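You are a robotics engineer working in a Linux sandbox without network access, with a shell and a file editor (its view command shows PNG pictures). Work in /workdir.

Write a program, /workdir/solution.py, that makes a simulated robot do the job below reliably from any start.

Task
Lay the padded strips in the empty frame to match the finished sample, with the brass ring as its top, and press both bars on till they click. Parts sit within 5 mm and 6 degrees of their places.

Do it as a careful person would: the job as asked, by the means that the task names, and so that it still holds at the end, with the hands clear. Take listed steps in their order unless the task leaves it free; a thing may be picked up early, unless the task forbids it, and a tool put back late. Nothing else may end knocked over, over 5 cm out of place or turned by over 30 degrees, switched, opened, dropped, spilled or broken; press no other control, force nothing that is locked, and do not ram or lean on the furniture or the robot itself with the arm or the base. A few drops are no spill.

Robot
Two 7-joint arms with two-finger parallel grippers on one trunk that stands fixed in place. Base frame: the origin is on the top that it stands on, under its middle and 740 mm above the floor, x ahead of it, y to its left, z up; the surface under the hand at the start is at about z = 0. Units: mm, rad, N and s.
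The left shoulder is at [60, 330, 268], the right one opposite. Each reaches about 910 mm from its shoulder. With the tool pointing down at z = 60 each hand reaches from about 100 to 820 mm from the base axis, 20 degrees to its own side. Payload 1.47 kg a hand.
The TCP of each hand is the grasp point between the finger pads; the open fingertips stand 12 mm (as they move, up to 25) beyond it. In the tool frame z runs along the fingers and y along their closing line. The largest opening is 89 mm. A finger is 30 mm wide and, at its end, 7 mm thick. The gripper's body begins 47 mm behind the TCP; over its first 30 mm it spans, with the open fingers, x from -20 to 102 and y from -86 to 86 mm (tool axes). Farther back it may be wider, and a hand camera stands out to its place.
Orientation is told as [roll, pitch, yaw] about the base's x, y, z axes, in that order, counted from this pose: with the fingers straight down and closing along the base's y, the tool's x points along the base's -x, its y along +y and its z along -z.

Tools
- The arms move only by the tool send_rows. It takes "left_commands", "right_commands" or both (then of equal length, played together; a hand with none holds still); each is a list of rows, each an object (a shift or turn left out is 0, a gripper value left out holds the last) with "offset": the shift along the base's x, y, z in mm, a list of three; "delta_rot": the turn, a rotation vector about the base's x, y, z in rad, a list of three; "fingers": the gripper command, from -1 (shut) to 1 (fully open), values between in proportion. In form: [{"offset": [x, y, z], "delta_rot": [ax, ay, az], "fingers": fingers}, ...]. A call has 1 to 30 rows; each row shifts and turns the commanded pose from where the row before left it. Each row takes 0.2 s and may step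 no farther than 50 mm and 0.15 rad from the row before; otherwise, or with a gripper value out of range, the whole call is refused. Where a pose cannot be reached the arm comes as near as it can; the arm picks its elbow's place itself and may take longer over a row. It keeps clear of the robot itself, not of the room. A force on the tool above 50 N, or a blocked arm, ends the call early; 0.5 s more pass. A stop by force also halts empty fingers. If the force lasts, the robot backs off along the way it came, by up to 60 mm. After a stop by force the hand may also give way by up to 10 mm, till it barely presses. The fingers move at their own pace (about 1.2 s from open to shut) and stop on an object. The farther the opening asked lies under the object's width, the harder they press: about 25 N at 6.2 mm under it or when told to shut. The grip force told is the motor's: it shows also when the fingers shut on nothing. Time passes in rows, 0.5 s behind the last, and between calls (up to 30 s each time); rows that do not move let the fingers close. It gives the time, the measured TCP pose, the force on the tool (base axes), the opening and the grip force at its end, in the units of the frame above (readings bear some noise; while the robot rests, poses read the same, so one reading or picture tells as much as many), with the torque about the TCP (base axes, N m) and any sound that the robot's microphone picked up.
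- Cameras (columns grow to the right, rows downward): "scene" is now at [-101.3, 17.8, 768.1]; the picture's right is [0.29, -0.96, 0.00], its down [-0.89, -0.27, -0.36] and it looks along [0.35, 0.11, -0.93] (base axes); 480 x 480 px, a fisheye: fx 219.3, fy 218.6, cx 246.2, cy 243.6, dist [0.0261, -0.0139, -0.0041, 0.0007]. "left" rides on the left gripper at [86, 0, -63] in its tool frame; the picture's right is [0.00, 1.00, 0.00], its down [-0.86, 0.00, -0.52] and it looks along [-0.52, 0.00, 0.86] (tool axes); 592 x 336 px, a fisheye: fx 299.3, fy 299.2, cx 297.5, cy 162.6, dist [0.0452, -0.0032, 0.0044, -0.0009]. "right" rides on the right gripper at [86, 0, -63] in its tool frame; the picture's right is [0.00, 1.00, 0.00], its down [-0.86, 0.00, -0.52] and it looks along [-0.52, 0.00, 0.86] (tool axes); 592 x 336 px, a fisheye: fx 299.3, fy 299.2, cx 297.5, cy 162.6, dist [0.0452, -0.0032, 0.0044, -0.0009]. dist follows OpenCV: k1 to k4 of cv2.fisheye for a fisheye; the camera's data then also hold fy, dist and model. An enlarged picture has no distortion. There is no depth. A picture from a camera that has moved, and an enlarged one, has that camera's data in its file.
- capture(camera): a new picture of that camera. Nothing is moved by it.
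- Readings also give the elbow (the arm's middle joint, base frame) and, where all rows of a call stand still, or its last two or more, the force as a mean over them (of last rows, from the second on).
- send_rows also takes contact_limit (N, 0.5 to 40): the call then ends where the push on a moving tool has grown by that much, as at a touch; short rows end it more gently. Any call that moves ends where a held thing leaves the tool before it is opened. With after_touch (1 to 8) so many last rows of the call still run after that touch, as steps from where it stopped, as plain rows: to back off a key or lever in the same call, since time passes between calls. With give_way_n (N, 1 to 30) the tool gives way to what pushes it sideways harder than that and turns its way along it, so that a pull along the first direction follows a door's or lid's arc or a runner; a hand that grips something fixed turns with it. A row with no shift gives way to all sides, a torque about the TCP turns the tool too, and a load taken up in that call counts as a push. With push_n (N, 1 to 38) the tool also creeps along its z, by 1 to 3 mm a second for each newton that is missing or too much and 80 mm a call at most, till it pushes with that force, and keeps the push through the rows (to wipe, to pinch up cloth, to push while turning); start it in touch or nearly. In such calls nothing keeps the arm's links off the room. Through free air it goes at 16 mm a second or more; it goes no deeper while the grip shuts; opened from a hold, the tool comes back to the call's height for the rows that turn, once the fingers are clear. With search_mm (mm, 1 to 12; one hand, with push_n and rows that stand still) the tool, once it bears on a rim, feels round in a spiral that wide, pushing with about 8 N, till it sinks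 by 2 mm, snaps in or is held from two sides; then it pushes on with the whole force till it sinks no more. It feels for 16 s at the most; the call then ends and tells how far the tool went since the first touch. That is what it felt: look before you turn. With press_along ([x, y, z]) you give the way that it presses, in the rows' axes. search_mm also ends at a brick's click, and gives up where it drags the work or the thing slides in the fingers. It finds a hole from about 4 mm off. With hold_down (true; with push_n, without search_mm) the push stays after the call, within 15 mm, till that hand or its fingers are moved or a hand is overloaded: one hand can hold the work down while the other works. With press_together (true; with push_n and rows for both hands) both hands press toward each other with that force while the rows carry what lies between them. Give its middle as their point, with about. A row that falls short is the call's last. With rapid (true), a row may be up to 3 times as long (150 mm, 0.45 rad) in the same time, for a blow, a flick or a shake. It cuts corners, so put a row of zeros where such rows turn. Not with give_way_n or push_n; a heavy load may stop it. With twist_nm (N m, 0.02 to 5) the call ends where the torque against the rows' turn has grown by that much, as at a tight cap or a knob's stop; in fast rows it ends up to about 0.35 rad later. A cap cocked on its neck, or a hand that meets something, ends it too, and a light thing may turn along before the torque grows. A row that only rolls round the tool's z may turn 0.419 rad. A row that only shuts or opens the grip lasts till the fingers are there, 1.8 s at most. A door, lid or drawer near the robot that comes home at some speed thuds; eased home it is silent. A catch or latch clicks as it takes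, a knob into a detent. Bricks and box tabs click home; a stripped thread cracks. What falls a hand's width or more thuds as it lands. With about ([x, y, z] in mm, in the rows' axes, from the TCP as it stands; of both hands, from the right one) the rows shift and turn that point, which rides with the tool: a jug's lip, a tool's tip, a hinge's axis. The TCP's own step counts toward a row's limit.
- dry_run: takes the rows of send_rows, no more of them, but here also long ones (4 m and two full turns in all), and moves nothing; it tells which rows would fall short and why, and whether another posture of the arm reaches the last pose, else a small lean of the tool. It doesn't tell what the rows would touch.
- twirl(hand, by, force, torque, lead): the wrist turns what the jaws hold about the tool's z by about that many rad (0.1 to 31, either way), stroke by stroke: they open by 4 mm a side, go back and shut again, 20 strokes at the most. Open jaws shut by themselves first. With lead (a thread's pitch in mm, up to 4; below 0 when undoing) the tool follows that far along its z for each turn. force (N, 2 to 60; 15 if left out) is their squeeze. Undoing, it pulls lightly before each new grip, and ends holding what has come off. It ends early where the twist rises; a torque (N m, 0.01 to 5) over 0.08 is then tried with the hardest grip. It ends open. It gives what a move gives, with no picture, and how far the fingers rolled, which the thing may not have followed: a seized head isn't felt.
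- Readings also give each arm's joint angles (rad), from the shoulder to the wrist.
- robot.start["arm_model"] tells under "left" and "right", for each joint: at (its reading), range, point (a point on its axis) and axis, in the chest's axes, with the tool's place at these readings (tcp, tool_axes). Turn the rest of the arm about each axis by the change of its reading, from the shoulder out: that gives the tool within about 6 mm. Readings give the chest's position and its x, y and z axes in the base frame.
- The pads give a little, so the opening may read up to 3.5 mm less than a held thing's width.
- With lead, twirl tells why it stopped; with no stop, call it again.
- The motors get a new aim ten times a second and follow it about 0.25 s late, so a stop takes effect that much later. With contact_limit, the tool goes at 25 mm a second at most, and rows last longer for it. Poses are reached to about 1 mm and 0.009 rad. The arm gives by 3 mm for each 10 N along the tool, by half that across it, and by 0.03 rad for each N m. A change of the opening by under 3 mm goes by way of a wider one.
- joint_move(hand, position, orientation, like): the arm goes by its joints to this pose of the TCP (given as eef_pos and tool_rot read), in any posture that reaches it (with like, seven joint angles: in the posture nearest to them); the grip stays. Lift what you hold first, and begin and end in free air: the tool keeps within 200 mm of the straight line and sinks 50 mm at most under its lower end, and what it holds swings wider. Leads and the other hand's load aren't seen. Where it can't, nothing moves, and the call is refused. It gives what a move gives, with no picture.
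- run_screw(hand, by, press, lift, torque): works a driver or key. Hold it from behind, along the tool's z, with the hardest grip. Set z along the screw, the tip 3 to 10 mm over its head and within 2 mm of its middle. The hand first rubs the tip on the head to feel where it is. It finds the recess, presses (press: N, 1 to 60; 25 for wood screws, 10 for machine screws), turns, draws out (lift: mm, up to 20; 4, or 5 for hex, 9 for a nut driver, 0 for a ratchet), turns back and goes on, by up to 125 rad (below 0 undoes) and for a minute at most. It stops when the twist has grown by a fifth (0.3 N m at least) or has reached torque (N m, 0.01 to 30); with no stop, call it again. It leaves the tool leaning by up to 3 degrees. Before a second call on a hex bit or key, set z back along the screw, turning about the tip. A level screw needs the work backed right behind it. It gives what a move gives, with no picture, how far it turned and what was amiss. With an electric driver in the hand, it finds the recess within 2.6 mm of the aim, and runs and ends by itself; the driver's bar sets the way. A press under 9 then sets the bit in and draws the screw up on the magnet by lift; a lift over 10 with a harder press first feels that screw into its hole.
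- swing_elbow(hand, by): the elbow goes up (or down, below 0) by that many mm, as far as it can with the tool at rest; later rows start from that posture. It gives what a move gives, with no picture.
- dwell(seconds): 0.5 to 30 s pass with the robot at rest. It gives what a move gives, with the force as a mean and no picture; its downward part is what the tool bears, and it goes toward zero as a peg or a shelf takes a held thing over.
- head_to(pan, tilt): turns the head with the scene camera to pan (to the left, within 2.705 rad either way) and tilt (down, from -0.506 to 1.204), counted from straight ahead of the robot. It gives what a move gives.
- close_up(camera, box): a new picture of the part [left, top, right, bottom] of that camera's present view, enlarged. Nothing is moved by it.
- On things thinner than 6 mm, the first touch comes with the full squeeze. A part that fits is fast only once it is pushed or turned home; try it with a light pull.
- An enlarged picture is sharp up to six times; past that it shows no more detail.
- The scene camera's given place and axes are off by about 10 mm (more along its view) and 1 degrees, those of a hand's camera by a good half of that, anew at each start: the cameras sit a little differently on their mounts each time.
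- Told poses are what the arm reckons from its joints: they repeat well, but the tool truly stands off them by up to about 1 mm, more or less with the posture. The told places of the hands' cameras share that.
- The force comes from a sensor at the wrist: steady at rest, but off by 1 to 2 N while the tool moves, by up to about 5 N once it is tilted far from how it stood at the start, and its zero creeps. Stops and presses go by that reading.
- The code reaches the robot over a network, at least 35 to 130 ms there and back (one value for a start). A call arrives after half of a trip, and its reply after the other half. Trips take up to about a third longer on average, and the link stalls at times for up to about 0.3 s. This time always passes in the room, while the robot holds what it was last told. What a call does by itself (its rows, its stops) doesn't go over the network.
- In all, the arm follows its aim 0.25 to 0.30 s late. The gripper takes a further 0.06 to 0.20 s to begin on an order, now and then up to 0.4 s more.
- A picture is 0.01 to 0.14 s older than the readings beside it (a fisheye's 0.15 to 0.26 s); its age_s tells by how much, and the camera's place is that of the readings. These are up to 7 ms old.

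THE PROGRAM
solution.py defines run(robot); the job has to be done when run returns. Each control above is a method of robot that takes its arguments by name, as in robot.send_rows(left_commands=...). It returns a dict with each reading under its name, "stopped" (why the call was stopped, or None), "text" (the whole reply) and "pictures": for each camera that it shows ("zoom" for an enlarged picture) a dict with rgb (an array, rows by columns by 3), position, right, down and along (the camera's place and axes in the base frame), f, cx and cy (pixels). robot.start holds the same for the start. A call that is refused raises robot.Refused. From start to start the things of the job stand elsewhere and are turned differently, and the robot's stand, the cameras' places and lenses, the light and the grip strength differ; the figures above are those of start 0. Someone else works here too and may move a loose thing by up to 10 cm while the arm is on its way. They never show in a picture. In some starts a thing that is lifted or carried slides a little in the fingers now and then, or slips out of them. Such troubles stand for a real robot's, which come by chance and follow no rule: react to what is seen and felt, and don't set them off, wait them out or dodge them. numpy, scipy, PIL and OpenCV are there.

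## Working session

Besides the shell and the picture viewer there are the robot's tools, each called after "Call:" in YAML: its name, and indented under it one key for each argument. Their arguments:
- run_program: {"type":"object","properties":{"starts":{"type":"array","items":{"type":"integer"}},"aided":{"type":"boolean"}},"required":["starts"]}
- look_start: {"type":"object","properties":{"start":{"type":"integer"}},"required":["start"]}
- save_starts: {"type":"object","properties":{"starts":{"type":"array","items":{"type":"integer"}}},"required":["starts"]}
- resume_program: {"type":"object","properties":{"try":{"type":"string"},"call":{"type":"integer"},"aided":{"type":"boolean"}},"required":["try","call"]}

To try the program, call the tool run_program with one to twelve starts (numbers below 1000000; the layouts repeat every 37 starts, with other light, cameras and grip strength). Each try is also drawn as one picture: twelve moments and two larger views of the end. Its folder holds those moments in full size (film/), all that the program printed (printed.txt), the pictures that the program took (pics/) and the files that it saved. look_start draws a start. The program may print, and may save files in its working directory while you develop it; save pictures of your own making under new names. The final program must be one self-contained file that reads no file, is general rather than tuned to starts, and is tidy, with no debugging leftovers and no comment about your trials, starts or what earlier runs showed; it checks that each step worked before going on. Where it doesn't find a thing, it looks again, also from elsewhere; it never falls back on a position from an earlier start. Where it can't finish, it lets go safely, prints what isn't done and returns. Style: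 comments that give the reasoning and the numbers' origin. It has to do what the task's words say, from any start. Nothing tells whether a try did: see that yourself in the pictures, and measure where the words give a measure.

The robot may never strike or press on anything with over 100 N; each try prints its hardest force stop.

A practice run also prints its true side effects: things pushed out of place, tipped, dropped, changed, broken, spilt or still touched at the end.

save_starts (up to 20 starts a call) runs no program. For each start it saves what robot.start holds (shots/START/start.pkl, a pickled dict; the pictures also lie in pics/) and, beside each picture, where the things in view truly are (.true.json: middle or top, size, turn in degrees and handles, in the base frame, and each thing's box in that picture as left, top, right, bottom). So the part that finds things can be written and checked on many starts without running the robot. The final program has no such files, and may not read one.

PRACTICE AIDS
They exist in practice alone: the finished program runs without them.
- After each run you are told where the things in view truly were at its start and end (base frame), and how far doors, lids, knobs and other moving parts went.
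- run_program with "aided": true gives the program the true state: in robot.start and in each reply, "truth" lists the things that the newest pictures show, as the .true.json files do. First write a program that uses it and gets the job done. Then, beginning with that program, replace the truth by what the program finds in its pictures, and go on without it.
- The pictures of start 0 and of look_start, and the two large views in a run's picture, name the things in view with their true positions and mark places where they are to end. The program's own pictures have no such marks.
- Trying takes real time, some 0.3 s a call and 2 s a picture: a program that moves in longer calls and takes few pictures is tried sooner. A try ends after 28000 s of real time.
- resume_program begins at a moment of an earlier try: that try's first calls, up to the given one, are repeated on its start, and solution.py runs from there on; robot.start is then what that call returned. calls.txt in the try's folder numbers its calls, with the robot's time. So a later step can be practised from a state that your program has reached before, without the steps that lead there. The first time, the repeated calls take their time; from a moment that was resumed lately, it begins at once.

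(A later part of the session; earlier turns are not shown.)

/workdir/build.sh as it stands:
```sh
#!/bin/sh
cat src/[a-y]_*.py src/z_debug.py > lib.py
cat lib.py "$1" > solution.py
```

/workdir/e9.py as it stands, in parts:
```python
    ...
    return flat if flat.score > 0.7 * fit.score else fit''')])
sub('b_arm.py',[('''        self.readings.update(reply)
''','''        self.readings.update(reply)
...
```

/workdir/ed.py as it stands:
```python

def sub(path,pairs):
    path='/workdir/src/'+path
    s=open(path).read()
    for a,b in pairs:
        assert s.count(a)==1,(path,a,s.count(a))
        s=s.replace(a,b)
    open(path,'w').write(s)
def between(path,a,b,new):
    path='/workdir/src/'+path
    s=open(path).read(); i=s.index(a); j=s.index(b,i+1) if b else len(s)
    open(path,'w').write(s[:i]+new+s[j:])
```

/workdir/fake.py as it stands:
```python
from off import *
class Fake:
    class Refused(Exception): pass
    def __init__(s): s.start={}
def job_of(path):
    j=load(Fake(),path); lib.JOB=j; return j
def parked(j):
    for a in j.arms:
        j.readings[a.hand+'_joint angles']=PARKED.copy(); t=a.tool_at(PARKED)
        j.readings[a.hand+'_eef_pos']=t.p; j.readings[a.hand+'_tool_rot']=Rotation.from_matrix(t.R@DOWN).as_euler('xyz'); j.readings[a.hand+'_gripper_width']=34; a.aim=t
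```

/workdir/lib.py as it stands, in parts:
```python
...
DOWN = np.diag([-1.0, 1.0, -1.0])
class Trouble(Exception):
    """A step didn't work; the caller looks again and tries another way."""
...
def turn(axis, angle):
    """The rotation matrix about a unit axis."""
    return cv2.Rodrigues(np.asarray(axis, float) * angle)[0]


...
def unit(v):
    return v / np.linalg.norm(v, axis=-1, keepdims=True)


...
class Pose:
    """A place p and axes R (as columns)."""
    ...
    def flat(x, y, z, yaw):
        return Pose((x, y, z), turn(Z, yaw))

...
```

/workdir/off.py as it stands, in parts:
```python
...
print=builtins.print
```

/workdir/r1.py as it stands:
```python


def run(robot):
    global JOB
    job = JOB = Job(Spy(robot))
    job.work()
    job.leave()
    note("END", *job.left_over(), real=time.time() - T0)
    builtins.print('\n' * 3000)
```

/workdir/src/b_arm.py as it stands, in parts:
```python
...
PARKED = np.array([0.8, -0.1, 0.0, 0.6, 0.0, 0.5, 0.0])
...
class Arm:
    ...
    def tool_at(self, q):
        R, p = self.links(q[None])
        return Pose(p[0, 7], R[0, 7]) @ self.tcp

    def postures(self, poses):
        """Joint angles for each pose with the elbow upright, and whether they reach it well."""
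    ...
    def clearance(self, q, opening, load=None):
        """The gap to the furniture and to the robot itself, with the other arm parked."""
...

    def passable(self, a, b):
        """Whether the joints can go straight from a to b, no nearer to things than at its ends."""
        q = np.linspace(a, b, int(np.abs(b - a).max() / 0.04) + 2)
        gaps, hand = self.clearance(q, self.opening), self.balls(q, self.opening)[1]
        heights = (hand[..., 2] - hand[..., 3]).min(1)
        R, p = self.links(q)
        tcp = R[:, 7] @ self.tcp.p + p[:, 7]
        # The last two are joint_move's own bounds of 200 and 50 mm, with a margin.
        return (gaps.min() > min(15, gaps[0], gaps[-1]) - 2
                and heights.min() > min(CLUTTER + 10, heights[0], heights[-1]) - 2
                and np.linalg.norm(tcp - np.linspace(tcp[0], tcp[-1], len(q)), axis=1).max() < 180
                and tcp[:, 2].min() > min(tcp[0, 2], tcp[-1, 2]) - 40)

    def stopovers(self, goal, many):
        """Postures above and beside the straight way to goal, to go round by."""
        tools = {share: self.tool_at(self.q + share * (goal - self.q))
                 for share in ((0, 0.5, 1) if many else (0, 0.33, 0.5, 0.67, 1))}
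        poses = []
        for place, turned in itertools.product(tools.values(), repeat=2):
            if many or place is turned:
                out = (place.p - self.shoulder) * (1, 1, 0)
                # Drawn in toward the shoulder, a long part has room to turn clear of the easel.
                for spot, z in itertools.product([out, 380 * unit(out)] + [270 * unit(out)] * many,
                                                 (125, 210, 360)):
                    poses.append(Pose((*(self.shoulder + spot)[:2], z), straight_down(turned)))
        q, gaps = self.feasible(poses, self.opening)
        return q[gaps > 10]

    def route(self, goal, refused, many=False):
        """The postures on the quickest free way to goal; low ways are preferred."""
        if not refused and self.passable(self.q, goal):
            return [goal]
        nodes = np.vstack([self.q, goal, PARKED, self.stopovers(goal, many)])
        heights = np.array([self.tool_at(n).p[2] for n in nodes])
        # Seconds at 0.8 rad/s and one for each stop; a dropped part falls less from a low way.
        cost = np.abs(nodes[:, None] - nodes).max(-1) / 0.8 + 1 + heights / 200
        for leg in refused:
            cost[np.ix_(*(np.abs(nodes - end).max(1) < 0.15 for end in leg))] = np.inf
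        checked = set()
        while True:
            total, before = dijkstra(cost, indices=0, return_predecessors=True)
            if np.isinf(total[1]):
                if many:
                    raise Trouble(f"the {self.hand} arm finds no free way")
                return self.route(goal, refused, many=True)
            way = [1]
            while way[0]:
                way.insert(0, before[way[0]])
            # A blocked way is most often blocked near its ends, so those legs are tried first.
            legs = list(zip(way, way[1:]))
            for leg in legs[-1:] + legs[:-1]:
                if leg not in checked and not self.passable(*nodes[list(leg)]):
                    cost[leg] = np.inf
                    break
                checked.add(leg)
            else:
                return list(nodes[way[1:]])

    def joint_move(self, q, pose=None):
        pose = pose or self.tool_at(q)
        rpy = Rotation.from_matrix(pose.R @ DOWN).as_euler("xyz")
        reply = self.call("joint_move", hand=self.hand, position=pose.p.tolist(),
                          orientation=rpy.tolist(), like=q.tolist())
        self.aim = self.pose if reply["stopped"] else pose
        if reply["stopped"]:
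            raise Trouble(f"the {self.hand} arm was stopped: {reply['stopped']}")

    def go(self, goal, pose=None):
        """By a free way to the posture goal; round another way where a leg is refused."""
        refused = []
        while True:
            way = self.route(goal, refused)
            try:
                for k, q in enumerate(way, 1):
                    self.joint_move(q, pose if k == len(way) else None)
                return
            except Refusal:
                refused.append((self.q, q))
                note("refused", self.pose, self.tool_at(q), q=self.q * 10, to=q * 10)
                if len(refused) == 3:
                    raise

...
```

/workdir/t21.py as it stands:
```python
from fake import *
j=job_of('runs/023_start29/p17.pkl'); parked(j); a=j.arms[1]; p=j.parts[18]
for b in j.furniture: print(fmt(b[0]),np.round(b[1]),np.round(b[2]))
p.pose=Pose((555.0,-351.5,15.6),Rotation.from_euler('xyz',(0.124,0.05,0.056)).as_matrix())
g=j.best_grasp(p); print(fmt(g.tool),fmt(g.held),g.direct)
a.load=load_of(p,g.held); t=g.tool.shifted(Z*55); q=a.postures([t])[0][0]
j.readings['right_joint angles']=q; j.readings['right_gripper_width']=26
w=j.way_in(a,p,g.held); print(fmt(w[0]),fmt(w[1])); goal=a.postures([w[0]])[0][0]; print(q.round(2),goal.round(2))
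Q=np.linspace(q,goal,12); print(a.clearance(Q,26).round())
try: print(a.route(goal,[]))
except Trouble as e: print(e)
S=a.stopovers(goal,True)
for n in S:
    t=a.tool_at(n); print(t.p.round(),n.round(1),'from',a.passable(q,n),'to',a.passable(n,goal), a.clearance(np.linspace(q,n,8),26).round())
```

```bash
cd /workdir && python3 - <<'E'
from ed import *
between('b_arm.py','    def stopovers(self','    def route(self',
'''    def stopovers(self, goal, many):
        """Postures above and beside the straight way to goal, to go round by."""
        straight, nodes = np.linspace(self.q, goal, 3 if many else 5), []
        for q in straight:
            out = (self.tool_at(q).p - self.shoulder) * (1, 1, 0)
            R = turn(Z, np.pi + np.arctan2(out[1], out[0])) @ DOWN
            # Drawn in toward the shoulder, a long part has room to turn clear of the easel.
            spots = [out, 380 * unit(out)] + [270 * unit(out)] * many
            found, reached = self.postures([Pose((*(self.shoulder + spot)[:2], z), R)
                                            for spot in spots for z in (125, 210, 360)])
            nodes += [(*posture[:6], wrist) for posture in found[reached]
                      for wrist in (straight[:, 6] if many else q[6:])]
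        nodes = np.array([PARKED, *nodes])
        return nodes[self.clearance(nodes, self.opening) > 10]

''')
sub('b_arm.py',[('np.vstack([self.q, goal, PARKED, self.stopovers(goal, many)])','np.vstack([self.q, goal, self.stopovers(goal, many)])')])
E
./build.sh r1.py; python3 t21.py | head -11 | tail -2 | cut -c1-350
```

```text
the right arm finds no free way
[ 259. -125. 1100.] [ 0.8 -0.1  0.   0.6  0.   0.5  0. ] from False to False [ 26. -52. -23.   0.  34. 134. 174. 163.]Exception ignored on flushing sys.stdout:
BrokenPipeError: [Errno 32] Broken pipe
```

```bash
cd /workdir && python3 t21.py > /tmp/o.txt; sed -n 11,24p /tmp/o.txt | cut -c1-150; python3 - <<'E'
from fake import *
j=job_of('runs/023_start29/p17.pkl'); print(j.arms[1].limits)
E
```

```text
[ 259. -125. 1100.] [ 0.8 -0.1  0.   0.6  0.   0.5  0. ] from False to False [ 26. -52. -23.   0.  34. 134. 174. 163.]
[ 498. -358.  125.] [-0.1  0.   0.   2.3 -0.   0.8  1. ] from False to True [ 26. -21. -56. -25.  13.  49.  65.  73.]
[ 497. -358.  125.] [-0.1  0.   0.   2.3 -0.   0.8 -0.9] from False to True [ 26. -59.   6.  57.  70.  60.  32.  47.]
[ 498. -358.  210.] [-0.1 -0.1  0.   2.2 -0.   1.   1. ] from False to True [ 26. -22. -48. -12.  32.  80.  99. 108.]
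[ 497. -358.  210.] [-0.1 -0.1  0.   2.2 -0.   1.  -0.9] from False to True [ 26. -56.  15.  79.  87.  74.  59.  83.]
[ 497. -358.  360.] [-0.1 -0.1  0.   1.8 -0.   1.5  2.9] from False to True [26. 19. 13.  8.  4.  1. 22. 50.]
[ 498. -358.  360.] [-0.1 -0.1  0.   1.8 -0.   1.5  1. ] from False to True [ 26. -24. -44.  -1.  53. 113. 144. 156.]
[ 497. -358.  360.] [-0.1 -0.1  0.   1.8 -0.   1.5 -0.9] from False to True [ 26. -55.  19.  86. 103.  96. 107. 146.]
[ 439. -354.  125.] [-0.1 -0.1  0.   2.5 -0.   0.8  1. ] from False to True [ 26. -22. -41.  -2.  44.  77. 101. 110.]
[ 439. -354.  125.] [-0.1 -0.1  0.   2.5 -0.   0.8 -0.9] from False to True [ 26. -52.  22.  76.  88.  81.  72.  81.]
[ 439. -354.  210.] [-0.1 -0.3  0.   2.4 -0.   1.   2.9] from False to True [26. 20. 14.  9.  4.  1.  7. 19.]
[ 439. -354.  210.] [-0.1 -0.3  0.   2.4 -0.   1.   1. ] from False to True [ 26. -24. -32.  12.  63. 119. 142. 158.]
[ 439. -354.  210.] [-0.1 -0.3  0.   2.4 -0.   1.  -0.9] from False to True [ 26. -48.  31. 100. 113. 105. 103. 134.]
[ 439. -354.  360.] [-0.1 -0.3  0.   2.  -0.   1.5  2.9] from False to True [26. 18. 10.  4.  1. 19. 49. 87.]
[[-3.05433 -2.02458 -3.05433 -0.05236 -3.05433 -1.65806 -3.05433]
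 [ 3.05433  2.05949  3.05433  3.15905  3.05433  3.10669  3.05433]]
```

```bash
cd /workdir && python3 - <<'E'
from ed import *
sub('b_arm.py',[('''            R = turn(Z, np.pi + np.arctan2(out[1], out[0])) @ DOWN
            # Drawn in toward the shoulder, a long part has room to turn clear of the easel.
            spots = [out, 380 * unit(out)] + [270 * unit(out)] * many
            found, reached = self.postures([Pose((*(self.shoulder + spot)[:2], z), R)
                                            for spot in spots for z in (125, 210, 360)])
''','''            spots = [out, 380 * unit(out)]
            if many:
                # Drawn in or swung aside, a long part has room to turn clear of the easel.
                spots += [270 * unit(out)] + [0.85 * turn(Z, a) @ out for a in (0.3, -0.3)]
            found, reached = self.postures([
                Pose.flat(*(self.shoulder + spot)[:2], z, np.pi + np.arctan2(spot[1], spot[0]))
                @ Pose(R=DOWN) for spot in spots for z in (125, 210, 360)])
'''),
('''    def passable(self, a, b):''','''    def passable(self, a, b, margin):'''),
('min(15, gaps[0], gaps[-1]) - 2','min(margin, gaps[0], gaps[-1]) - 2'),
])
between('b_arm.py','    def route(self','    def joint_move',
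'''    def route(self, goal, refused, many, margin):
        """The postures on the quickest free way to goal, or None; low ways are preferred."""
        if not refused and self.passable(self.q, goal, margin):
            return [goal]
        nodes = np.vstack([self.q, goal, self.stopovers(goal, many)])
        heights = np.array([self.tool_at(n).p[2] for n in nodes])
        # Seconds at 0.8 rad/s and one for each stop; a dropped part falls less from a low way.
        cost = np.abs(nodes[:, None] - nodes).max(-1) / 0.8 + 1 + heights / 200
        for leg in refused:
            cost[np.ix_(*(np.abs(nodes - end).max(1) < 0.15 for end in leg))] = np.inf
        checked = set()
        while True:
            total, before = dijkstra(cost, indices=0, return_predecessors=True)
            if np.isinf(total[1]):
                return None
            way = [1]
            while way[0]:
                way.insert(0, before[way[0]])
            # A blocked way is most often blocked near its ends, so those legs are tried first.
            legs = list(zip(way, way[1:]))
            for leg in legs[-1:] + legs[:-1]:
                if leg not in checked and not self.passable(*nodes[list(leg)], margin):
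                    cost[leg] = np.inf
                    break
                checked.add(leg)
            else:
                return list(nodes[way[1:]])

''')
sub('b_arm.py',[('''            way = self.route(goal, refused)
''','''            way = (self.route(goal, refused, False, 15) or self.route(goal, refused, True, 15)
                   or self.route(goal, refused, True, 0))
            if way is None:
                raise Trouble(f"the {self.hand} arm finds no free way")
''')])
E
./build.sh r1.py; sed -i '/^S=a.stop/,$d; s/a.route(goal,\[\])/[a.route(goal,[],m,g) for m,g in ((False,15),(True,15),(True,0))]/' t21.py; time python3 t21.py | tail -8 | cut -c1-350
```

```text
<343.7 -123.3 112.0|0.000 0.000 -1.563> <239.0 -97.0 49.0|0.000 0.000 -1.563>
[-0.11  0.14  0.    2.27  0.16  0.81  2.87] [ 0.63 -0.21  0.    2.63 -0.    0.72 -0.95]
[ 26. -67. -21.  38.  67.  63.  63.  70.  85. 108. 138. 134.]
[None, [array([-3.64451588e-01, -1.64018520e-01,  0.00000000e+00,  2.54265036e+00,
       -1.56342047e-04,  7.62946715e-01,  2.86718422e+00]), array([ 6.28821869e-01, -2.06352973e-01,  0.00000000e+00,  2.62973067e+00,
       -1.59841273e-04,  7.18200838e-01, -9.49695778e-01])], [array([-3.64451588e-01, -1.64018520e-01,  0.00000000e+00,  2.54265036e+00,
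       -1.56342047e-04,  7.62946715e-01,  2.86718422e+00]), array([ 6.28821869e-01, -2.06352973e-01,  0.00000000e+00,  2.62973067e+00,
       -1.59841273e-04,  7.18200838e-01, -9.49695778e-01])]]
real	0m3.467s
user	0m2.985s
sys	0m0.320s
```

Call:
run_program:
  starts: [0,2,29,18,26,27]
  aided: true

```text
start 0: the program ran to its end; ended at 1048 s after 772 calls; force stops 0; side effects: none; picture: runs/024_start0/film.png
truly, at the start (base frame, mm): patchwork frame middle [355.0, 225.0, 11.0], turned -91.0 degrees; long padded strip middle [592.0, 559.0, 9.0], turned -131.0 degrees; short padded strip middle [260.0, 447.0, 17.0], turned 169.0 degrees; short padded strip middle [293.0, 633.0, 17.0], turned -11.0 degrees; short padded strip middle [165.0, 275.0, 9.0], turned 121.0 degrees; long padded strip middle [167.0, 506.0, 9.0], turned -94.0 degrees; short padded strip middle [195.0, 377.0, 12.0], turned -145.0 degrees; short padded strip middle [380.0, 433.0, 17.0], turned 99.0 degrees; long padded strip middle [298.0, 553.0, 17.0], turned -39.0 degrees; short padded strip middle [437.0, 552.0, 17.0], turned -90.0 degrees; padded square middle [437.0, 428.0, 17.0], turned -90.0 degrees; short padded strip middle [149.0, -28.0, 13.0], turned -5.0 degrees; long padded strip middle [68.0, 164.0, 9.0], turned 141.0 degrees; long padded strip middle [293.0, -8.0, 17.0], turned -90.0 degrees; short padded strip middle [422.0, -57.0, 17.0], turned -13.0 degrees; long padded strip middle [397.0, -161.0, 17.0], turned -4.0 degrees
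truly, at the end (base frame, mm): patchwork frame middle [354.0, 223.0, 11.0], turned -90.0 degrees; long padded strip middle [425.0, 222.0, 15.0], turned -90.0 degrees; short padded strip middle [337.0, 195.0, 15.0], turned 180.0 degrees; short padded strip middle [338.0, 156.0, 15.0], turned 0.0 degrees; short padded strip middle [329.0, 268.0, 15.0], turned 180.0 degrees; long padded strip middle [252.0, 213.0, 15.0], turned 90.0 degrees; short padded strip middle [328.0, 248.0, 15.0], turned 0.0 degrees; short padded strip middle [328.0, 288.0, 15.0], turned 0.0 degrees; long padded strip middle [291.0, 212.0, 15.0], turned -90.0 degrees; short padded strip middle [337.0, 136.0, 15.0], turned 180.0 degrees; padded square middle [338.0, 221.0, 15.0], turned 179.0 degrees; short padded strip middle [329.0, 309.0, 15.0], turned 0.0 degrees; long padded strip middle [311.0, 212.0, 15.0], turned 90.0 degrees; long padded strip middle [404.0, 222.0, 15.0], turned -90.0 degrees; short padded strip middle [338.0, 176.0, 15.0], turned 0.0 degrees; long padded strip middle [272.0, 212.0, 15.0], turned 90.0 degrees

start 2: the program ran to its end; ended at 1103 s after 812 calls; force stops 0; side effects: none; picture: runs/024_start2/film.png
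truly, at the start (base frame, mm): patchwork frame middle [367.0, -170.0, 11.0], turned -90.0 degrees; long padded strip middle [245.0, 152.0, 17.0], turned -90.0 degrees; short padded strip middle [156.0, -108.0, 9.0], turned 170.0 degrees; short padded strip middle [289.0, 236.0, 17.0], turned 103.0 degrees; short padded strip middle [452.0, -44.0, 10.0], turned 6.0 degrees; long padded strip middle [341.0, 162.0, 17.0], turned -90.0 degrees; short padded strip middle [121.0, 160.0, 9.0], turned 49.0 degrees; short padded strip middle [433.0, 273.0, 15.0], turned 171.0 degrees; long padded strip middle [622.0, 66.0, 9.0], turned 65.0 degrees; short padded strip middle [437.0, 152.0, 17.0], turned -90.0 degrees; padded square middle [138.0, -6.0, 9.0], turned 18.0 degrees; short padded strip middle [226.0, -424.0, 17.0], turned 173.0 degrees; long padded strip middle [400.0, -577.0, 17.0], turned 103.0 degrees; long padded strip middle [60.0, -513.0, 9.0], turned -62.0 degrees; short padded strip middle [542.0, -456.0, 14.0], turned -180.0 degrees; long padded strip middle [352.0, -378.0, 17.0], turned -92.0 degrees
truly, at the end (base frame, mm): patchwork frame middle [366.0, -171.0, 11.0], turned -89.0 degrees; long padded strip middle [437.0, -171.0, 15.0], turned -89.0 degrees; short padded strip middle [351.0, -199.0, 15.0], turned -179.0 degrees; short padded strip middle [351.0, -238.0, 15.0], turned -179.0 degrees; short padded strip middle [339.0, -126.0, 15.0], turned 1.0 degrees; long padded strip middle [265.0, -183.0, 15.0], turned -89.0 degrees; short padded strip middle [340.0, -146.0, 15.0], turned 1.0 degrees; short padded strip middle [339.0, -106.0, 15.0], turned -179.0 degrees; long padded strip middle [305.0, -183.0, 15.0], turned 91.0 degrees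; short padded strip middle [352.0, -258.0, 15.0], turned 1.0 degrees; padded square middle [350.0, -172.0, 15.0], turned 91.0 degrees; short padded strip middle [340.0, -85.0, 15.0], turned 1.0 degrees; long padded strip middle [324.0, -183.0, 15.0], turned 91.0 degrees; long padded strip middle [416.0, -172.0, 15.0], turned 91.0 degrees; short padded strip middle [351.0, -219.0, 15.0], turned -179.0 degrees; long padded strip middle [285.0, -183.0, 15.0], turned -89.0 degrees

start 29: the program ran to its end; ended at 907 s after 670 calls; force stops 0; side effects: none; picture: runs/024_start29/film.png
truly, at the start (base frame, mm): patchwork frame middle [359.0, -155.0, 11.0], turned -90.0 degrees; long padded strip middle [245.0, 152.0, 17.0], turned -90.0 degrees; short padded strip middle [189.0, -56.0, 9.0], turned -174.0 degrees; short padded strip middle [255.0, 311.0, 9.0], turned -15.0 degrees; short padded strip middle [150.0, 25.0, 9.0], turned -13.0 degrees; long padded strip middle [341.0, 162.0, 17.0], turned -90.0 degrees; short padded strip middle [175.0, 109.0, 9.0], turned -140.0 degrees; short padded strip middle [426.0, 132.0, 17.0], turned 72.0 degrees; long padded strip middle [110.0, 160.0, 9.0], turned 98.0 degrees; short padded strip middle [615.0, 61.0, 9.0], turned 98.0 degrees; padded square middle [559.0, -33.0, 9.0], turned 76.0 degrees; short padded strip middle [93.0, -532.0, 9.0], turned -154.0 degrees; long padded strip middle [445.0, -553.0, 17.0], turned -9.0 degrees; long padded strip middle [235.0, -411.0, 17.0], turned 39.0 degrees; short padded strip middle [389.0, -337.0, 17.0], turned -12.0 degrees; long padded strip middle [533.0, -489.0, 14.0], turned 74.0 degrees
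truly, at the end (base frame, mm): patchwork frame middle [360.0, -156.0, 11.0], turned -90.0 degrees; long padded strip middle [430.0, -156.0, 15.0], turned -90.0 degrees; short padded strip middle [342.0, -183.0, 15.0], turned 180.0 degrees; short padded strip middle [343.0, -223.0, 15.0], turned 0.0 degrees; short padded strip middle [333.0, -111.0, 15.0], turned 0.0 degrees; long padded strip middle [257.0, -167.0, 15.0], turned -90.0 degrees; short padded strip middle [333.0, -131.0, 15.0], turned 180.0 degrees; short padded strip middle [333.0, -91.0, 15.0], turned 0.0 degrees; long padded strip middle [297.0, -167.0, 15.0], turned 90.0 degrees; short padded strip middle [343.0, -243.0, 15.0], turned 0.0 degrees; padded square middle [344.0, -157.0, 15.0], turned 90.0 degrees; short padded strip middle [333.0, -70.0, 15.0], turned -180.0 degrees; long padded strip middle [317.0, -167.0, 15.0], turned 90.0 degrees; long padded strip middle [409.0, -156.0, 15.0], turned 90.0 degrees; short padded strip middle [343.0, -203.0, 15.0], turned 0.0 degrees; long padded strip middle [277.0, -167.0, 15.0], turned 90.0 degrees

start 18: the program ran to its end; ended at 668 s after 518 calls; force stops 0; side effects: none; picture: runs/024_start18/film.png
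truly, at the start (base frame, mm): patchwork frame middle [361.0, -265.0, 11.0], turned -88.0 degrees; long padded strip middle [296.0, 106.0, 17.0], turned -93.0 degrees; short padded strip middle [297.0, -113.0, 17.0], turned 65.0 degrees; short padded strip middle [592.0, 28.0, 9.0], turned -55.0 degrees; short padded strip middle [587.0, -108.0, 9.0], turned -168.0 degrees; long padded strip middle [236.0, -32.0, 17.0], turned -98.0 degrees; short padded strip middle [125.0, -142.0, 9.0], turned -31.0 degrees; short padded strip middle [371.0, 164.0, 17.0], turned -95.0 degrees; long padded strip middle [158.0, 20.0, 9.0], turned -129.0 degrees; short padded strip middle [437.0, 52.0, 17.0], turned -90.0 degrees; padded square middle [369.0, -24.0, 17.0], turned -57.0 degrees; short padded strip middle [191.0, -547.0, 15.0], turned 145.0 degrees; long padded strip middle [395.0, -686.0, 17.0], turned -42.0 degrees; long padded strip middle [178.0, -331.0, 9.0], turned -76.0 degrees; short padded strip middle [135.0, -653.0, 9.0], turned -30.0 degrees; long padded strip middle [391.0, -519.0, 17.0], turned -91.0 degrees
truly, at the end (base frame, mm): patchwork frame middle [360.0, -266.0, 11.0], turned -87.0 degrees; long padded strip middle [296.0, 106.0, 17.0], turned -93.0 degrees; short padded strip middle [346.0, -295.0, 15.0], turned 3.0 degrees; short padded strip middle [347.0, -334.0, 15.0], turned -177.0 degrees; short padded strip middle [587.0, -108.0, 9.0], turned -168.0 degrees; long padded strip middle [259.0, -281.0, 15.0], turned -87.0 degrees; short padded strip middle [333.0, -243.0, 15.0], turned 3.0 degrees; short padded strip middle [371.0, 164.0, 17.0], turned -95.0 degrees; long padded strip middle [299.0, -280.0, 15.0], turned -88.0 degrees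; short padded strip middle [349.0, -353.0, 15.0], turned -177.0 degrees; padded square middle [344.0, -268.0, 15.0], turned -177.0 degrees; short padded strip middle [191.0, -547.0, 15.0], turned 145.0 degrees; long padded strip middle [319.0, -279.0, 15.0], turned 93.0 degrees; long padded strip middle [178.0, -331.0, 9.0], turned -76.0 degrees; short padded strip middle [347.0, -314.0, 15.0], turned 3.0 degrees; long padded strip middle [278.0, -280.0, 15.0], turned -87.0 degrees

start 26: the program ran to its end; ended at 416 s after 346 calls; force stops 0; side effects: none; picture: runs/024_start26/film.png
truly, at the start (base frame, mm): patchwork frame middle [367.0, 130.0, 11.0], turned -90.0 degrees; long padded strip middle [211.0, 471.0, 9.0], turned 98.0 degrees; short padded strip middle [85.0, 418.0, 9.0], turned -55.0 degrees; short padded strip middle [328.0, 347.0, 17.0], turned 83.0 degrees; short padded strip middle [184.0, 227.0, 9.0], turned -129.0 degrees; long padded strip middle [372.0, 475.0, 17.0], turned -91.0 degrees; short padded strip middle [196.0, 93.0, 9.0], turned -149.0 degrees; short padded strip middle [447.0, 568.0, 17.0], turned 112.0 degrees; long padded strip middle [447.0, 471.0, 17.0], turned 177.0 degrees; short padded strip middle [655.0, 364.0, 9.0], turned 68.0 degrees; padded square middle [513.0, 281.0, 16.0], turned 73.0 degrees; short padded strip middle [273.0, -91.0, 17.0], turned 96.0 degrees; long padded strip middle [133.0, -167.0, 9.0], turned -172.0 degrees; long padded strip middle [530.0, -158.0, 15.0], turned -74.0 degrees; short padded strip middle [323.0, -381.0, 9.0], turned 119.0 degrees; long padded strip middle [345.0, -95.0, 17.0], turned -87.0 degrees
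truly, at the end (base frame, mm): patchwork frame middle [367.0, 130.0, 11.0], turned -90.0 degrees; long padded strip middle [211.0, 471.0, 9.0], turned 98.0 degrees; short padded strip middle [85.0, 418.0, 9.0], turned -55.0 degrees; short padded strip middle [351.0, 63.0, 15.0], turned 0.0 degrees; short padded strip middle [184.0, 227.0, 9.0], turned -129.0 degrees; long padded strip middle [265.0, 119.0, 15.0], turned -90.0 degrees; short padded strip middle [196.0, 93.0, 9.0], turned -149.0 degrees; short padded strip middle [447.0, 568.0, 17.0], turned 112.0 degrees; long padded strip middle [304.0, 119.0, 15.0], turned 90.0 degrees; short padded strip middle [352.0, 43.0, 15.0], turned 0.0 degrees; padded square middle [513.0, 281.0, 16.0], turned 73.0 degrees; short padded strip middle [273.0, -91.0, 17.0], turned 96.0 degrees; long padded strip middle [324.0, 119.0, 15.0], turned -90.0 degrees; long padded strip middle [530.0, -158.0, 15.0], turned -74.0 degrees; short padded strip middle [351.0, 83.0, 15.0], turned -180.0 degrees; long padded strip middle [285.0, 119.0, 15.0], turned -90.0 degrees

start 27: the program ran to its end; ended at 1075 s after 853 calls; force stops 0; side effects: none; picture: runs/024_start27/film.png
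truly, at the start (base frame, mm): patchwork frame middle [378.0, -277.0, 11.0], turned -94.0 degrees; long padded strip middle [245.0, 52.0, 17.0], turned -90.0 degrees; short padded strip middle [124.0, 67.0, 9.0], turned -55.0 degrees; short padded strip middle [293.0, 82.0, 17.0], turned -90.0 degrees; short padded strip middle [592.0, -116.0, 9.0], turned -165.0 degrees; long padded strip middle [349.0, 157.0, 17.0], turned 88.0 degrees; short padded strip middle [181.0, -314.0, 9.0], turned 11.0 degrees; short padded strip middle [389.0, 82.0, 17.0], turned -90.0 degrees; long padded strip middle [460.0, 114.0, 17.0], turned -85.0 degrees; short padded strip middle [97.0, -129.0, 9.0], turned 23.0 degrees; padded square middle [465.0, -76.0, 17.0], turned 1.0 degrees; short padded strip middle [175.0, -559.0, 14.0], turned 163.0 degrees; long padded strip middle [268.0, -688.0, 17.0], turned 57.0 degrees; long padded strip middle [293.0, -508.0, 17.0], turned -90.0 degrees; short padded strip middle [150.0, -661.0, 9.0], turned -91.0 degrees; long padded strip middle [424.0, -574.0, 17.0], turned 89.0 degrees
truly, at the end (base frame, mm): patchwork frame middle [378.0, -278.0, 11.0], turned -94.0 degrees; long padded strip middle [448.0, -282.0, 15.0], turned -94.0 degrees; short padded strip middle [360.0, -304.0, 15.0], turned -4.0 degrees; short padded strip middle [357.0, -343.0, 15.0], turned 176.0 degrees; short padded strip middle [355.0, -231.0, 15.0], turned 176.0 degrees; long padded strip middle [275.0, -281.0, 15.0], turned 86.0 degrees; short padded strip middle [353.0, -251.0, 15.0], turned -4.0 degrees; short padded strip middle [356.0, -211.0, 15.0], turned 176.0 degrees; long padded strip middle [315.0, -285.0, 15.0], turned -94.0 degrees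; short padded strip middle [356.0, -363.0, 15.0], turned -4.0 degrees; padded square middle [362.0, -278.0, 15.0], turned -94.0 degrees; short padded strip middle [358.0, -190.0, 15.0], turned 176.0 degrees; long padded strip middle [335.0, -286.0, 15.0], turned 86.0 degrees; long padded strip middle [428.0, -282.0, 15.0], turned -94.0 degrees; short padded strip middle [359.0, -323.0, 15.0], turned -4.0 degrees; long padded strip middle [295.0, -282.0, 15.0], turned -94.0 degrees
```

```bash
cd /workdir; cat > lg.sh <<'E'
#!/bin/sh
for r in "$@"; do echo "== $r"
grep -v "^$" runs/$r/printed.txt | grep -v "locate\|peek\| fit \| grip \|in hand\| frame <\| lay <\| end <\|saved\|level <\|inspect <\|press 3.00 high=-\?[01]\.\|stopped in row\|calibrated\| down <\|heard: snap\|on pegs .0 0 0. high=[1-4]\|press 10.00 high=-\?[01]\." | sed 's/ piece of / /; s/ force=.*//; s/the //g' | cut -c1-${W:-150} | awk '{k=$0; sub(/^ *[0-9]+ #[0-9]+ /,"",k); if (k!=p) print; p=k}' | head -${N:-40}; done
E
./lg.sh 024_start0 024_start2 024_start29 024_start18 024_start26 024_start27
```

```text
== 024_start0
 458 #345 refused <396.8 112.1 359.9|0.002 0.002 -1.637> <197.1 379.4 84.2|0.006 0.049 -2.498> q=[8.9 3 0.4 12.9 -0.1 15.6 -5.8] to=[13.9 11.4 0 7 -0.
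 460 #347 refused <331.6 274.0 124.8|0.003 -0.002 -2.084> <197.1 379.4 84.2|0.006 0.049 -2.498> q=[11.2 7.8 0.4 12.2 -0.4 11.5 1.1] to=[13.9 11.4 0 7 
 461 #349 refused <303.6 306.4 124.8|0.000 -0.002 -2.206> <197.1 379.4 84.2|0.006 0.049 -2.498> q=[11.9 8.7 0.3 10.5 -0.3 12.2 2.8] to=[13.9 11.4 0 7 
 461 #349 TROUBLE joint_move was refused: it found no way there; nothing moved
 468 #357     send_rows ["right hand out of reach, approached as far as arm can: row 12 (row 12: arm would meet robot's body; short by 4.0 mm and 0.0 
 471 #357 TROUBLE fingers didn't get down beside green 52 mm
 502 #375     send_rows ["right hand out of reach, approached as far as arm can: row 8 (row 8: arm would meet robot's body; short by 4.0 mm and 0.0 ra
 504 #375 TROUBLE fingers didn't get down beside green 52 mm
 656 #482 TROUBLE orange 92 mm doesn't sit in fingers as it was taken
 935 #697 on pegs [0 0 0] high=7.03
 940 #702 on pegs [0 1.1 0] high=4.73
1004 #745 TROUBLE fingers shut to 0.0 mm on a bar
1048 #772 END real=1600.09
== 024_start2
  43 #33 refused <259.5 -124.6 1099.8|-0.006 -1.002 -2.336> <384.8 -132.6 360.0|0.000 -0.000 1.739> q=[6.9 -0.9 0.8 5.9 0.5 5.1 -0.1] to=[5.5 -3.3 0 1
 367 #267 TROUBLE yellow 32 mm slipped out of fingers
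 524 #388 TROUBLE fingers shut to 17.9 mm on orange 92 mm
 641 #475     joint_move ['stopped (left hand): held thing left tool; commanded pose is now measured one']
 644 #475 TROUBLE left arm was stopped: stopped (left hand): held thing left tool; commanded pose is now measured one
 667 #491 TROUBLE fingers shut to 19.4 mm on blue 132 mm
 685 #505 TROUBLE fingers shut to 16.7 mm on blue 132 mm
 709 #523 TROUBLE fingers shut to 19.4 mm on blue 132 mm
 725 #534 TROUBLE fingers shut to 16.7 mm on blue 132 mm
 749 #550     joint_move ['stopped (left hand): held thing left tool; commanded pose is now measured one']
 751 #550 TROUBLE left arm was stopped: stopped (left hand): held thing left tool; commanded pose is now measured one
 774 #569 TROUBLE fingers shut to 17.9 mm on blue 132 mm
 930 #682 TROUBLE teal 172 mm met something above table
1081 #795 on pegs [0 0 0] high=6.52
1086 #800 on pegs [0 1.1 0] high=8.32
1091 #805 on pegs [-0 -1.1 -0] high=2.82
1103 #812 END real=1604.80
== 024_start29
  73 #55 refused <423.1 1.0 360.2|0.005 0.000 -1.113> <258.9 -124.8 1099.9|0.928 -0.449 2.686> q=[5.8 0.5 1.6 16.1 -0.1 14.8 -12.8] to=[8 -1 0 6 0 5 -
 107 #86 TROUBLE white 172 mm slipped out of fingers
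 108 #88     joint_move ['stopped (right hand): held thing left tool; commanded pose is now measured one']
 109 #88 TROUBLE right arm was stopped: stopped (right hand): held thing left tool; commanded pose is now measured one
 135 #109 lower <262.1 -143.4 66.4|-0.002 0.002 -1.571> met=22.02
 135 #109 TROUBLE white 172 mm met something 22.0 mm too high
 798 #594 press 3.00 high=2.80
 800 #595 press 12.00 high=0.10
 907 #670 END real=1360.87
== 024_start18
 105 #81 TROUBLE white 172 mm doesn't sit in fingers as it was taken
 167 #122 TROUBLE views of white 172 mm don't agree
 606 #444 TROUBLE no hand can get at orange 92 mm
 668 #518 END orange 92 mm orange piece of 112 mm blue piece of 132 mm blue piece of 152 mm teal piece of 172 mm teal piece of 192 mm a bar a bar real
== 024_start26
  41 #33 refused <259.2 124.5 1100.0|0.002 -0.997 2.341> <459.4 -15.6 360.0|-0.000 -0.000 1.113> q=[6.2 -1 1.3 6.1 0.7 4.9 -0.3] to=[7.1 1.9 0 14.3 -0
 345 #269     send_rows ["left hand out of reach, approached as far as arm can: row 9 (row 9: arm would meet robot's body; short by 4.0 mm and 0.0 rad
 348 #269 TROUBLE fingers didn't get down beside yellow 32 mm
 348 #270     send_rows ["left hand out of reach, approached as far as arm can: row 4 (row 4: arm would meet robot's body; short by 12.0 mm and 0.0 ra
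 354 #273 TROUBLE no hand can get at yellow 32 mm
 416 #346 END yellow 32 mm red piece of 32 mm green piece of 52 mm green piece of 72 mm orange piece of 92 mm orange piece of 112 mm blue piece of 132
== 024_start27
 174 #130 lower <368.6 -359.1 48.6|-0.002 0.002 3.073> met=4.04
 280 #208 TROUBLE no hand can get at cream 72 mm
 284 #210 TROUBLE left arm finds no free way
 308 #223 TROUBLE views of cream 72 mm don't agree
 385 #281 TROUBLE yellow 32 mm slipped out of fingers
 818 #610     send_rows ['left hand out of reach, approached as far as arm can: row 3 (row 3: arm is stretched; short by 16.0 mm and 0.0 rad)']
 820 #610 short <467.3 -268.2 69.5|0.002 -0.002 -1.641> <466.6 -284.0 69.3|0.000 0.000 -1.641> 1
right_joint angles: [0.59, -0.084, 0.155, 0.565, 0.079, 0.522, -0.712]
right_elbow: [78.0, -307.9, 564.2]
left joints allow a turn about tool's z of: [5.585, -0.524]
chest position: [0.1, 0.3, 268.0]
chest axes: [[1.0, 0.0, 0.0], [0.0, 1.0, 0.0], [0.0, 0.0, 1.0]]
head pan, tilt: [0.002, 1.101]
 820 #610 TROUBLE left arm fell short: None
 831 #622     send_rows ['left hand out of reach, approached as far as arm can: row 3 (row 3: arm is stretched; short by 21.0 mm and 0.0 rad)']
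 832 #622 short <466.6 -266.8 80.6|-0.003 -0.002 -1.637> <466.6 -284.0 69.3|0.000 0.000 -1.637> 1
right_joint angles: [0.59, -0.084, 0.155, 0.565, 0.079, 0.522, -0.712]
right_elbow: [78.0, -307.9, 564.2]
left joints allow a turn about tool's z of: [5.585, -0.524]
chest position: [0.1, 0.3, 268.0]
chest axes: [[1.0, 0.0, 0.0], [0.0, 1.0, 0.0], [0.0, 0.0, 1.0]]
head pan, tilt: [0.002, 1.101]
 832 #622 TROUBLE left arm fell short: None
 843 #634     send_rows ['left hand out of reach, approached as far as arm can: row 3 (row 3: arm is stretched; short by 12.0 mm and 0.035 rad)']
 844 #634 short <465.3 -273.7 76.2|0.030 -0.002 -1.642> <466.6 -284.0 69.3|0.000 0.000 -1.640> 2
right_joint angles: [0.59, -0.084, 0.155, 0.565, 0.079, 0.522, -0.712]
right_elbow: [78.0, -307.9, 564.2]
left joints allow a turn about tool's z of: [5.585, -0.524]
chest position: [0.1, 0.3, 268.0]
chest axes: [[1.0, 0.0, 0.0], [0.0, 1.0, 0.0], [0.0, 0.0, 1.0]]
head pan, tilt: [0.002, 1.101]
 844 #634 TROUBLE left arm fell short: None
 855 #646     send_rows ['left hand out of reach, approached as far as arm can: row 3 (row 3: arm is stretched; short by 13.0 mm and 0.017 rad)']
 856 #646 short <465.3 -272.8 76.9|0.024 -0.002 -1.639> <466.6 -284.0 69.3|0.000 0.000 -1.637> 0
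right_joint angles: [0.59, -0.084, 0.157, 0.565, 0.079, 0.522, -0.712]
right_elbow: [78.0, -307.9, 564.2]
left joints allow a turn about tool's z of: [5.585, -0.524]
chest position: [0.1, 0.3, 268.0]
chest axes: [[1.0, 0.0, 0.0], [0.0, 1.0, 0.0], [0.0, 0.0, 1.0]]
head pan, tilt: [0.002, 1.101]
```

View /workdir/runs/024_start2/film.png

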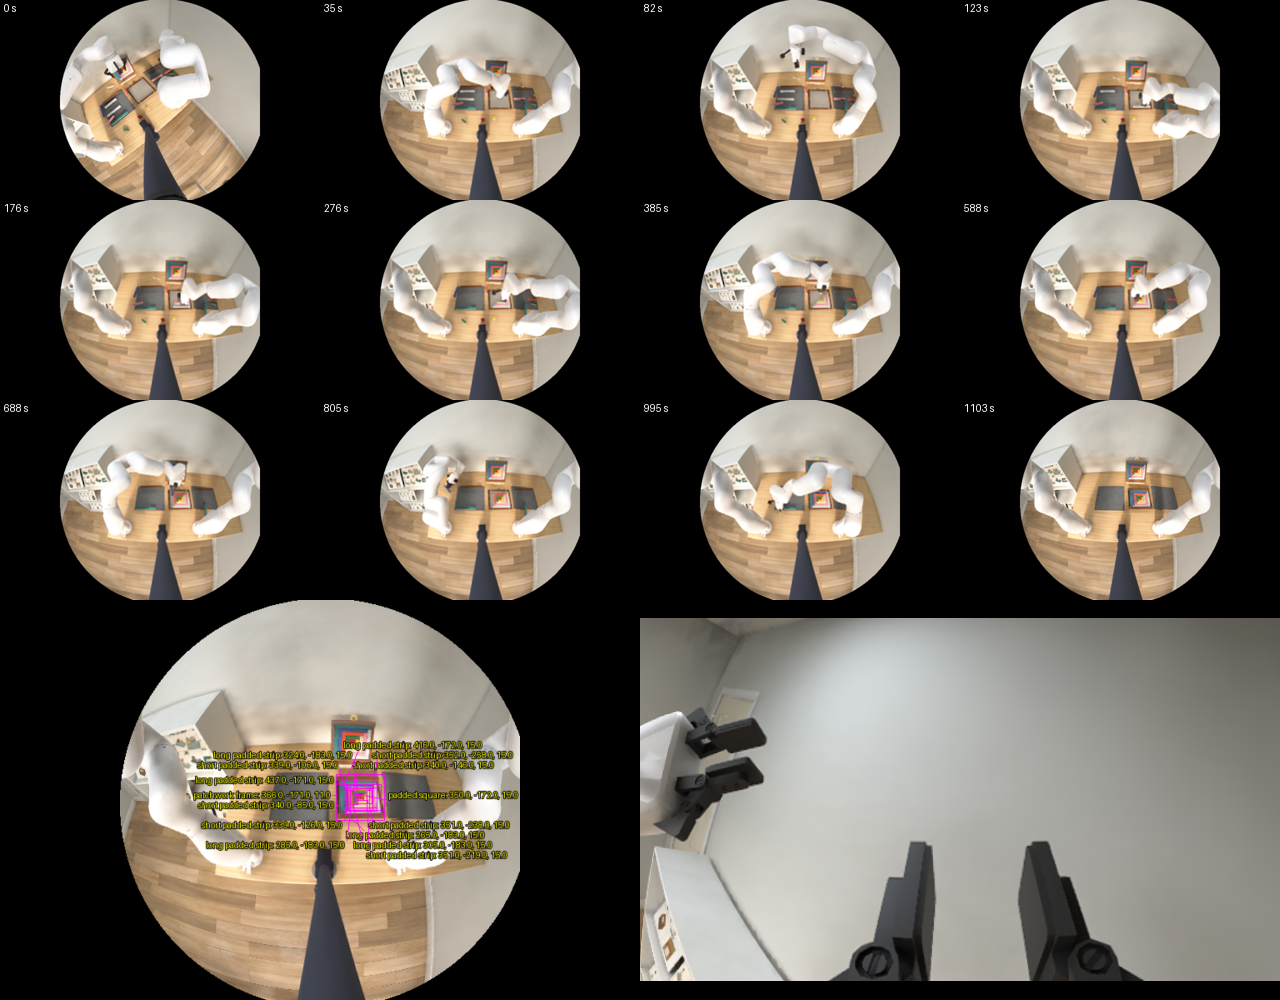

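```bash
cd /workdir && c() { grep -v "^$" runs/$1/printed.txt | grep -v "peek" | awk -v a=$2 -v b=$3 '{n=substr($2,2)+0; if (n>=a && n<=b) print}' | sed 's/ piece of / /; s/the //g' | cut -c1-${4:-190}; }; c 024_start2 260 285; echo; c 024_start2 465 570 | grep -v locate; sed -n '262,268p;472,476p;547,551p' runs/024_start2/calls.txt | cut -c1-200; echo; c 024_start29 78 109 | grep -v locate;  sed -n '83,89p' runs/024_start29/calls.txt | cut -c1-200
```

```text
 355 #260 locate yellow 32 mm <156.0 -107.4 10.4|-0.047 -0.020 2.969> length=30.33 o=0.91 e=[1 1] f=0.79
 359 #263 fit yellow 32 mm <155.5 -107.2 9.0|-0.000 0.000 2.969> o=0.78 e=[1 1] f=0.86 truth=[156.0, -108.0, 9.0],170.0,0
 366 #266 grip left <155.9 -107.8 37.7|-0.002 0.000 2.971> want=[155.5 -107.2 37.3] width=19.80 direct=True
 367 #267 TROUBLE yellow 32 mm slipped out of fingers
 368 #269     send_rows ['stopped in row 1 (left hand): held thing left tool; commanded pose is now measured one']
 371 #272 locate yellow 32 mm <156.9 -106.2 10.6|0.058 0.014 3.016> length=30.88 o=0.93 e=[1 1] f=0.80
 374 #275 fit yellow 32 mm <155.4 -106.8 9.0|0.000 0.000 2.988> o=0.81 e=[1 1] f=0.87 truth=[155.0, -107.0, 9.0],170.0,0
 381 #278 grip left <155.6 -106.3 37.6|0.000 -0.003 2.990> want=[155.4 -106.8 37.3] width=19.80 direct=True
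 386 #282 in hand <-0.1 0.0 28.6|0.000 0.000 0.000> <-14.9 0.2 28.5|0.001 -0.000 -0.004> sure=0.16
 389 #285 in hand <-0.1 0.0 28.6|0.000 0.000 0.000> <1.3 -0.3 26.7|-0.001 -0.016 -0.000> sure=0.71

 633 #469 fit blue 132 mm <432.2 273.5 15.7|0.161 0.066 2.982> o=0.79 e=[1 1] f=0.89 truth=[433.0, 273.0, 15.0],171.0,19
 640 #473 grip left <430.9 278.2 43.6|0.164 0.063 2.983> want=[431.1 278.3 43.6] width=19.40 direct=True
 641 #475     joint_move ['stopped (left hand): held thing left tool; commanded pose is now measured one']
 644 #475 TROUBLE left arm was stopped: stopped (left hand): held thing left tool; commanded pose is now measured one
 652 #482 fit blue 132 mm <432.0 -105.1 18.4|1.442 0.090 3.059> o=0.72 e=[1 1] f=0.86 truth=[436.0, -102.0, 24.0],175.0,53
 656 #485 fit blue 132 mm <432.7 -103.9 21.0|1.501 0.091 3.057> o=0.60 e=[1 1] f=0.94 truth=[436.0, -102.0, 24.0],175.0,53
 666 #490 grip left <430.1 -106.1 50.6|-0.076 0.091 3.051> want=[429.9 -105.7 50.2] width=19.40 direct=False
 667 #491 TROUBLE fingers shut to 19.4 mm on blue 132 mm
 676 #498 fit blue 132 mm <435.2 -101.5 24.2|-0.091 0.103 3.060> o=0.68 e=[1 1] f=0.91 truth=[435.0, -102.0, 24.0],175.0,57
 684 #504 grip left <431.5 -105.5 53.0|-0.093 0.105 3.059> want=[432.1 -103.9 52.3] width=16.70 direct=True
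 685 #505 TROUBLE fingers shut to 16.7 mm on blue 132 mm
 694 #512 fit blue 132 mm <431.1 -105.5 19.2|1.469 0.103 3.070> o=0.77 e=[1 1] f=0.86 truth=[435.0, -102.0, 24.0],175.0,55
 698 #515 fit blue 132 mm <431.6 -104.2 21.3|1.477 0.092 3.054> o=0.60 e=[1 1] f=0.90 truth=[435.0, -102.0, 24.0],175.0,55
 708 #522 grip left <429.4 -106.3 50.3|-0.092 0.091 3.060> want=[428.7 -106.7 50.4] width=19.40 direct=False
 709 #523 TROUBLE fingers shut to 19.4 mm on blue 132 mm
 718 #530 fit blue 132 mm <435.0 -101.5 24.6|-0.122 0.104 3.066> o=0.69 e=[1 1] f=0.92 truth=[435.0, -102.0, 24.0],175.0,57
 724 #533 grip left <430.3 -106.0 53.3|-0.121 0.106 3.061> want=[431.8 -104.8 52.6] width=16.70 direct=True
 725 #534 TROUBLE fingers shut to 16.7 mm on blue 132 mm
 734 #541 fit blue 132 mm <435.0 -103.3 23.4|1.229 0.091 3.071> o=0.70 e=[1 1] f=0.93 truth=[436.0, -102.0, 24.0],176.0,56
 738 #544 fit blue 132 mm <435.4 -102.1 25.4|0.985 0.101 3.070> o=0.78 e=[1 1] f=0.88 truth=[436.0, -102.0, 24.0],176.0,56
 745 #547 grip left <431.9 -118.7 50.0|-0.585 0.098 3.074> want=[431.7 -118.1 49.8] width=17.90 direct=False
 747 #548 set down <620.0 150.0 13.0|0.571 0.000 0.000> <619.9 175.1 29.1|-1.000 0.000 0.000> way=-1.00
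 749 #550     joint_move ['stopped (left hand): held thing left tool; commanded pose is now measured one']
 751 #550 TROUBLE left arm was stopped: stopped (left hand): held thing left tool; commanded pose is now measured one
 761 #560 fit blue 132 mm <446.5 27.6 18.0|-1.571 -0.000 1.422> o=0.77 e=[1 1] f=1.00 truth=[447.0, 28.0, 18.0],-99.0,90
 764 #563 fit blue 132 mm <447.0 27.7 17.0|0.000 0.001 1.426> o=0.67 e=[1 1] f=0.97 truth=[447.0, 28.0, 18.0],-99.0,90
 772 #568 grip left <447.8 28.0 45.9|0.005 -0.005 -1.719> want=[447 27.8 45.3] width=17.90 direct=True
 774 #569 TROUBLE fingers shut to 17.9 mm on blue 132 mm
262 359.1 s capture
263 361.1 s send_rows
264 364.1 s send_rows
265 365.5 s send_rows
266 366.9 s send_rows
267 368.0 s dwell
268 368.7 s send_rows
472 639.8 s send_rows
473 641.2 s send_rows
474 643.5 s joint_move
475 644.5 s dwell
476 646.5 s joint_move
547 746.7 s send_rows
548 749.0 s joint_move
549 750.7 s joint_move
550 751.8 s dwell
551 753.1 s joint_move

 100 #79 grip right <340.9 178.6 46.1|0.005 -0.004 -1.578> want=[340.8 178.8 45.6] width=19.50 direct=True
 107 #86 TROUBLE white 172 mm slipped out of fingers
 108 #88     joint_move ['stopped (right hand): held thing left tool; commanded pose is now measured one']
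 109 #88 TROUBLE right arm was stopped: stopped (right hand): held thing left tool; commanded pose is now measured one
 116 #94 fit white 172 mm <344.4 -52.1 22.6|-0.001 0.014 1.567> o=0.88 e=[1 1] f=1.00 truth=[345.0, -52.0, 22.0],-90.0,0
 124 #100 grip right <344.0 -33.6 51.9|0.009 -0.007 -1.581> want=[344.4 -33.7 50.9] width=19.50 direct=True
 131 #107 in hand <-18.3 0.0 29.5|0.000 0.000 3.142> <-18.6 0.0 29.4|-0.000 -0.000 -3.139> sure=0.93
 131 #107 frame <344.0 -155.1 0.0|0.000 0.000 -1.574>
 131 #107 lay <258.0 -146.3 44.4|0.000 -0.000 -1.572> rise=1.20 tight=False aside=3.50
 134 #109     send_rows ['stopped in row 3 (right hand): held thing left tool; commanded pose is now measured one']
 135 #109 lower <262.1 -143.4 66.4|-0.002 0.002 -1.571> met=22.02 force=[-0.8 0.3 -0.2]
 135 #109 TROUBLE white 172 mm met something 22.0 mm too high
83 105.7 s send_rows
84 106.8 s dwell
85 106.9 s capture
86 108.0 s dwell
87 109.0 s joint_move
88 110.3 s joint_move
89 111.4 s dwell
```

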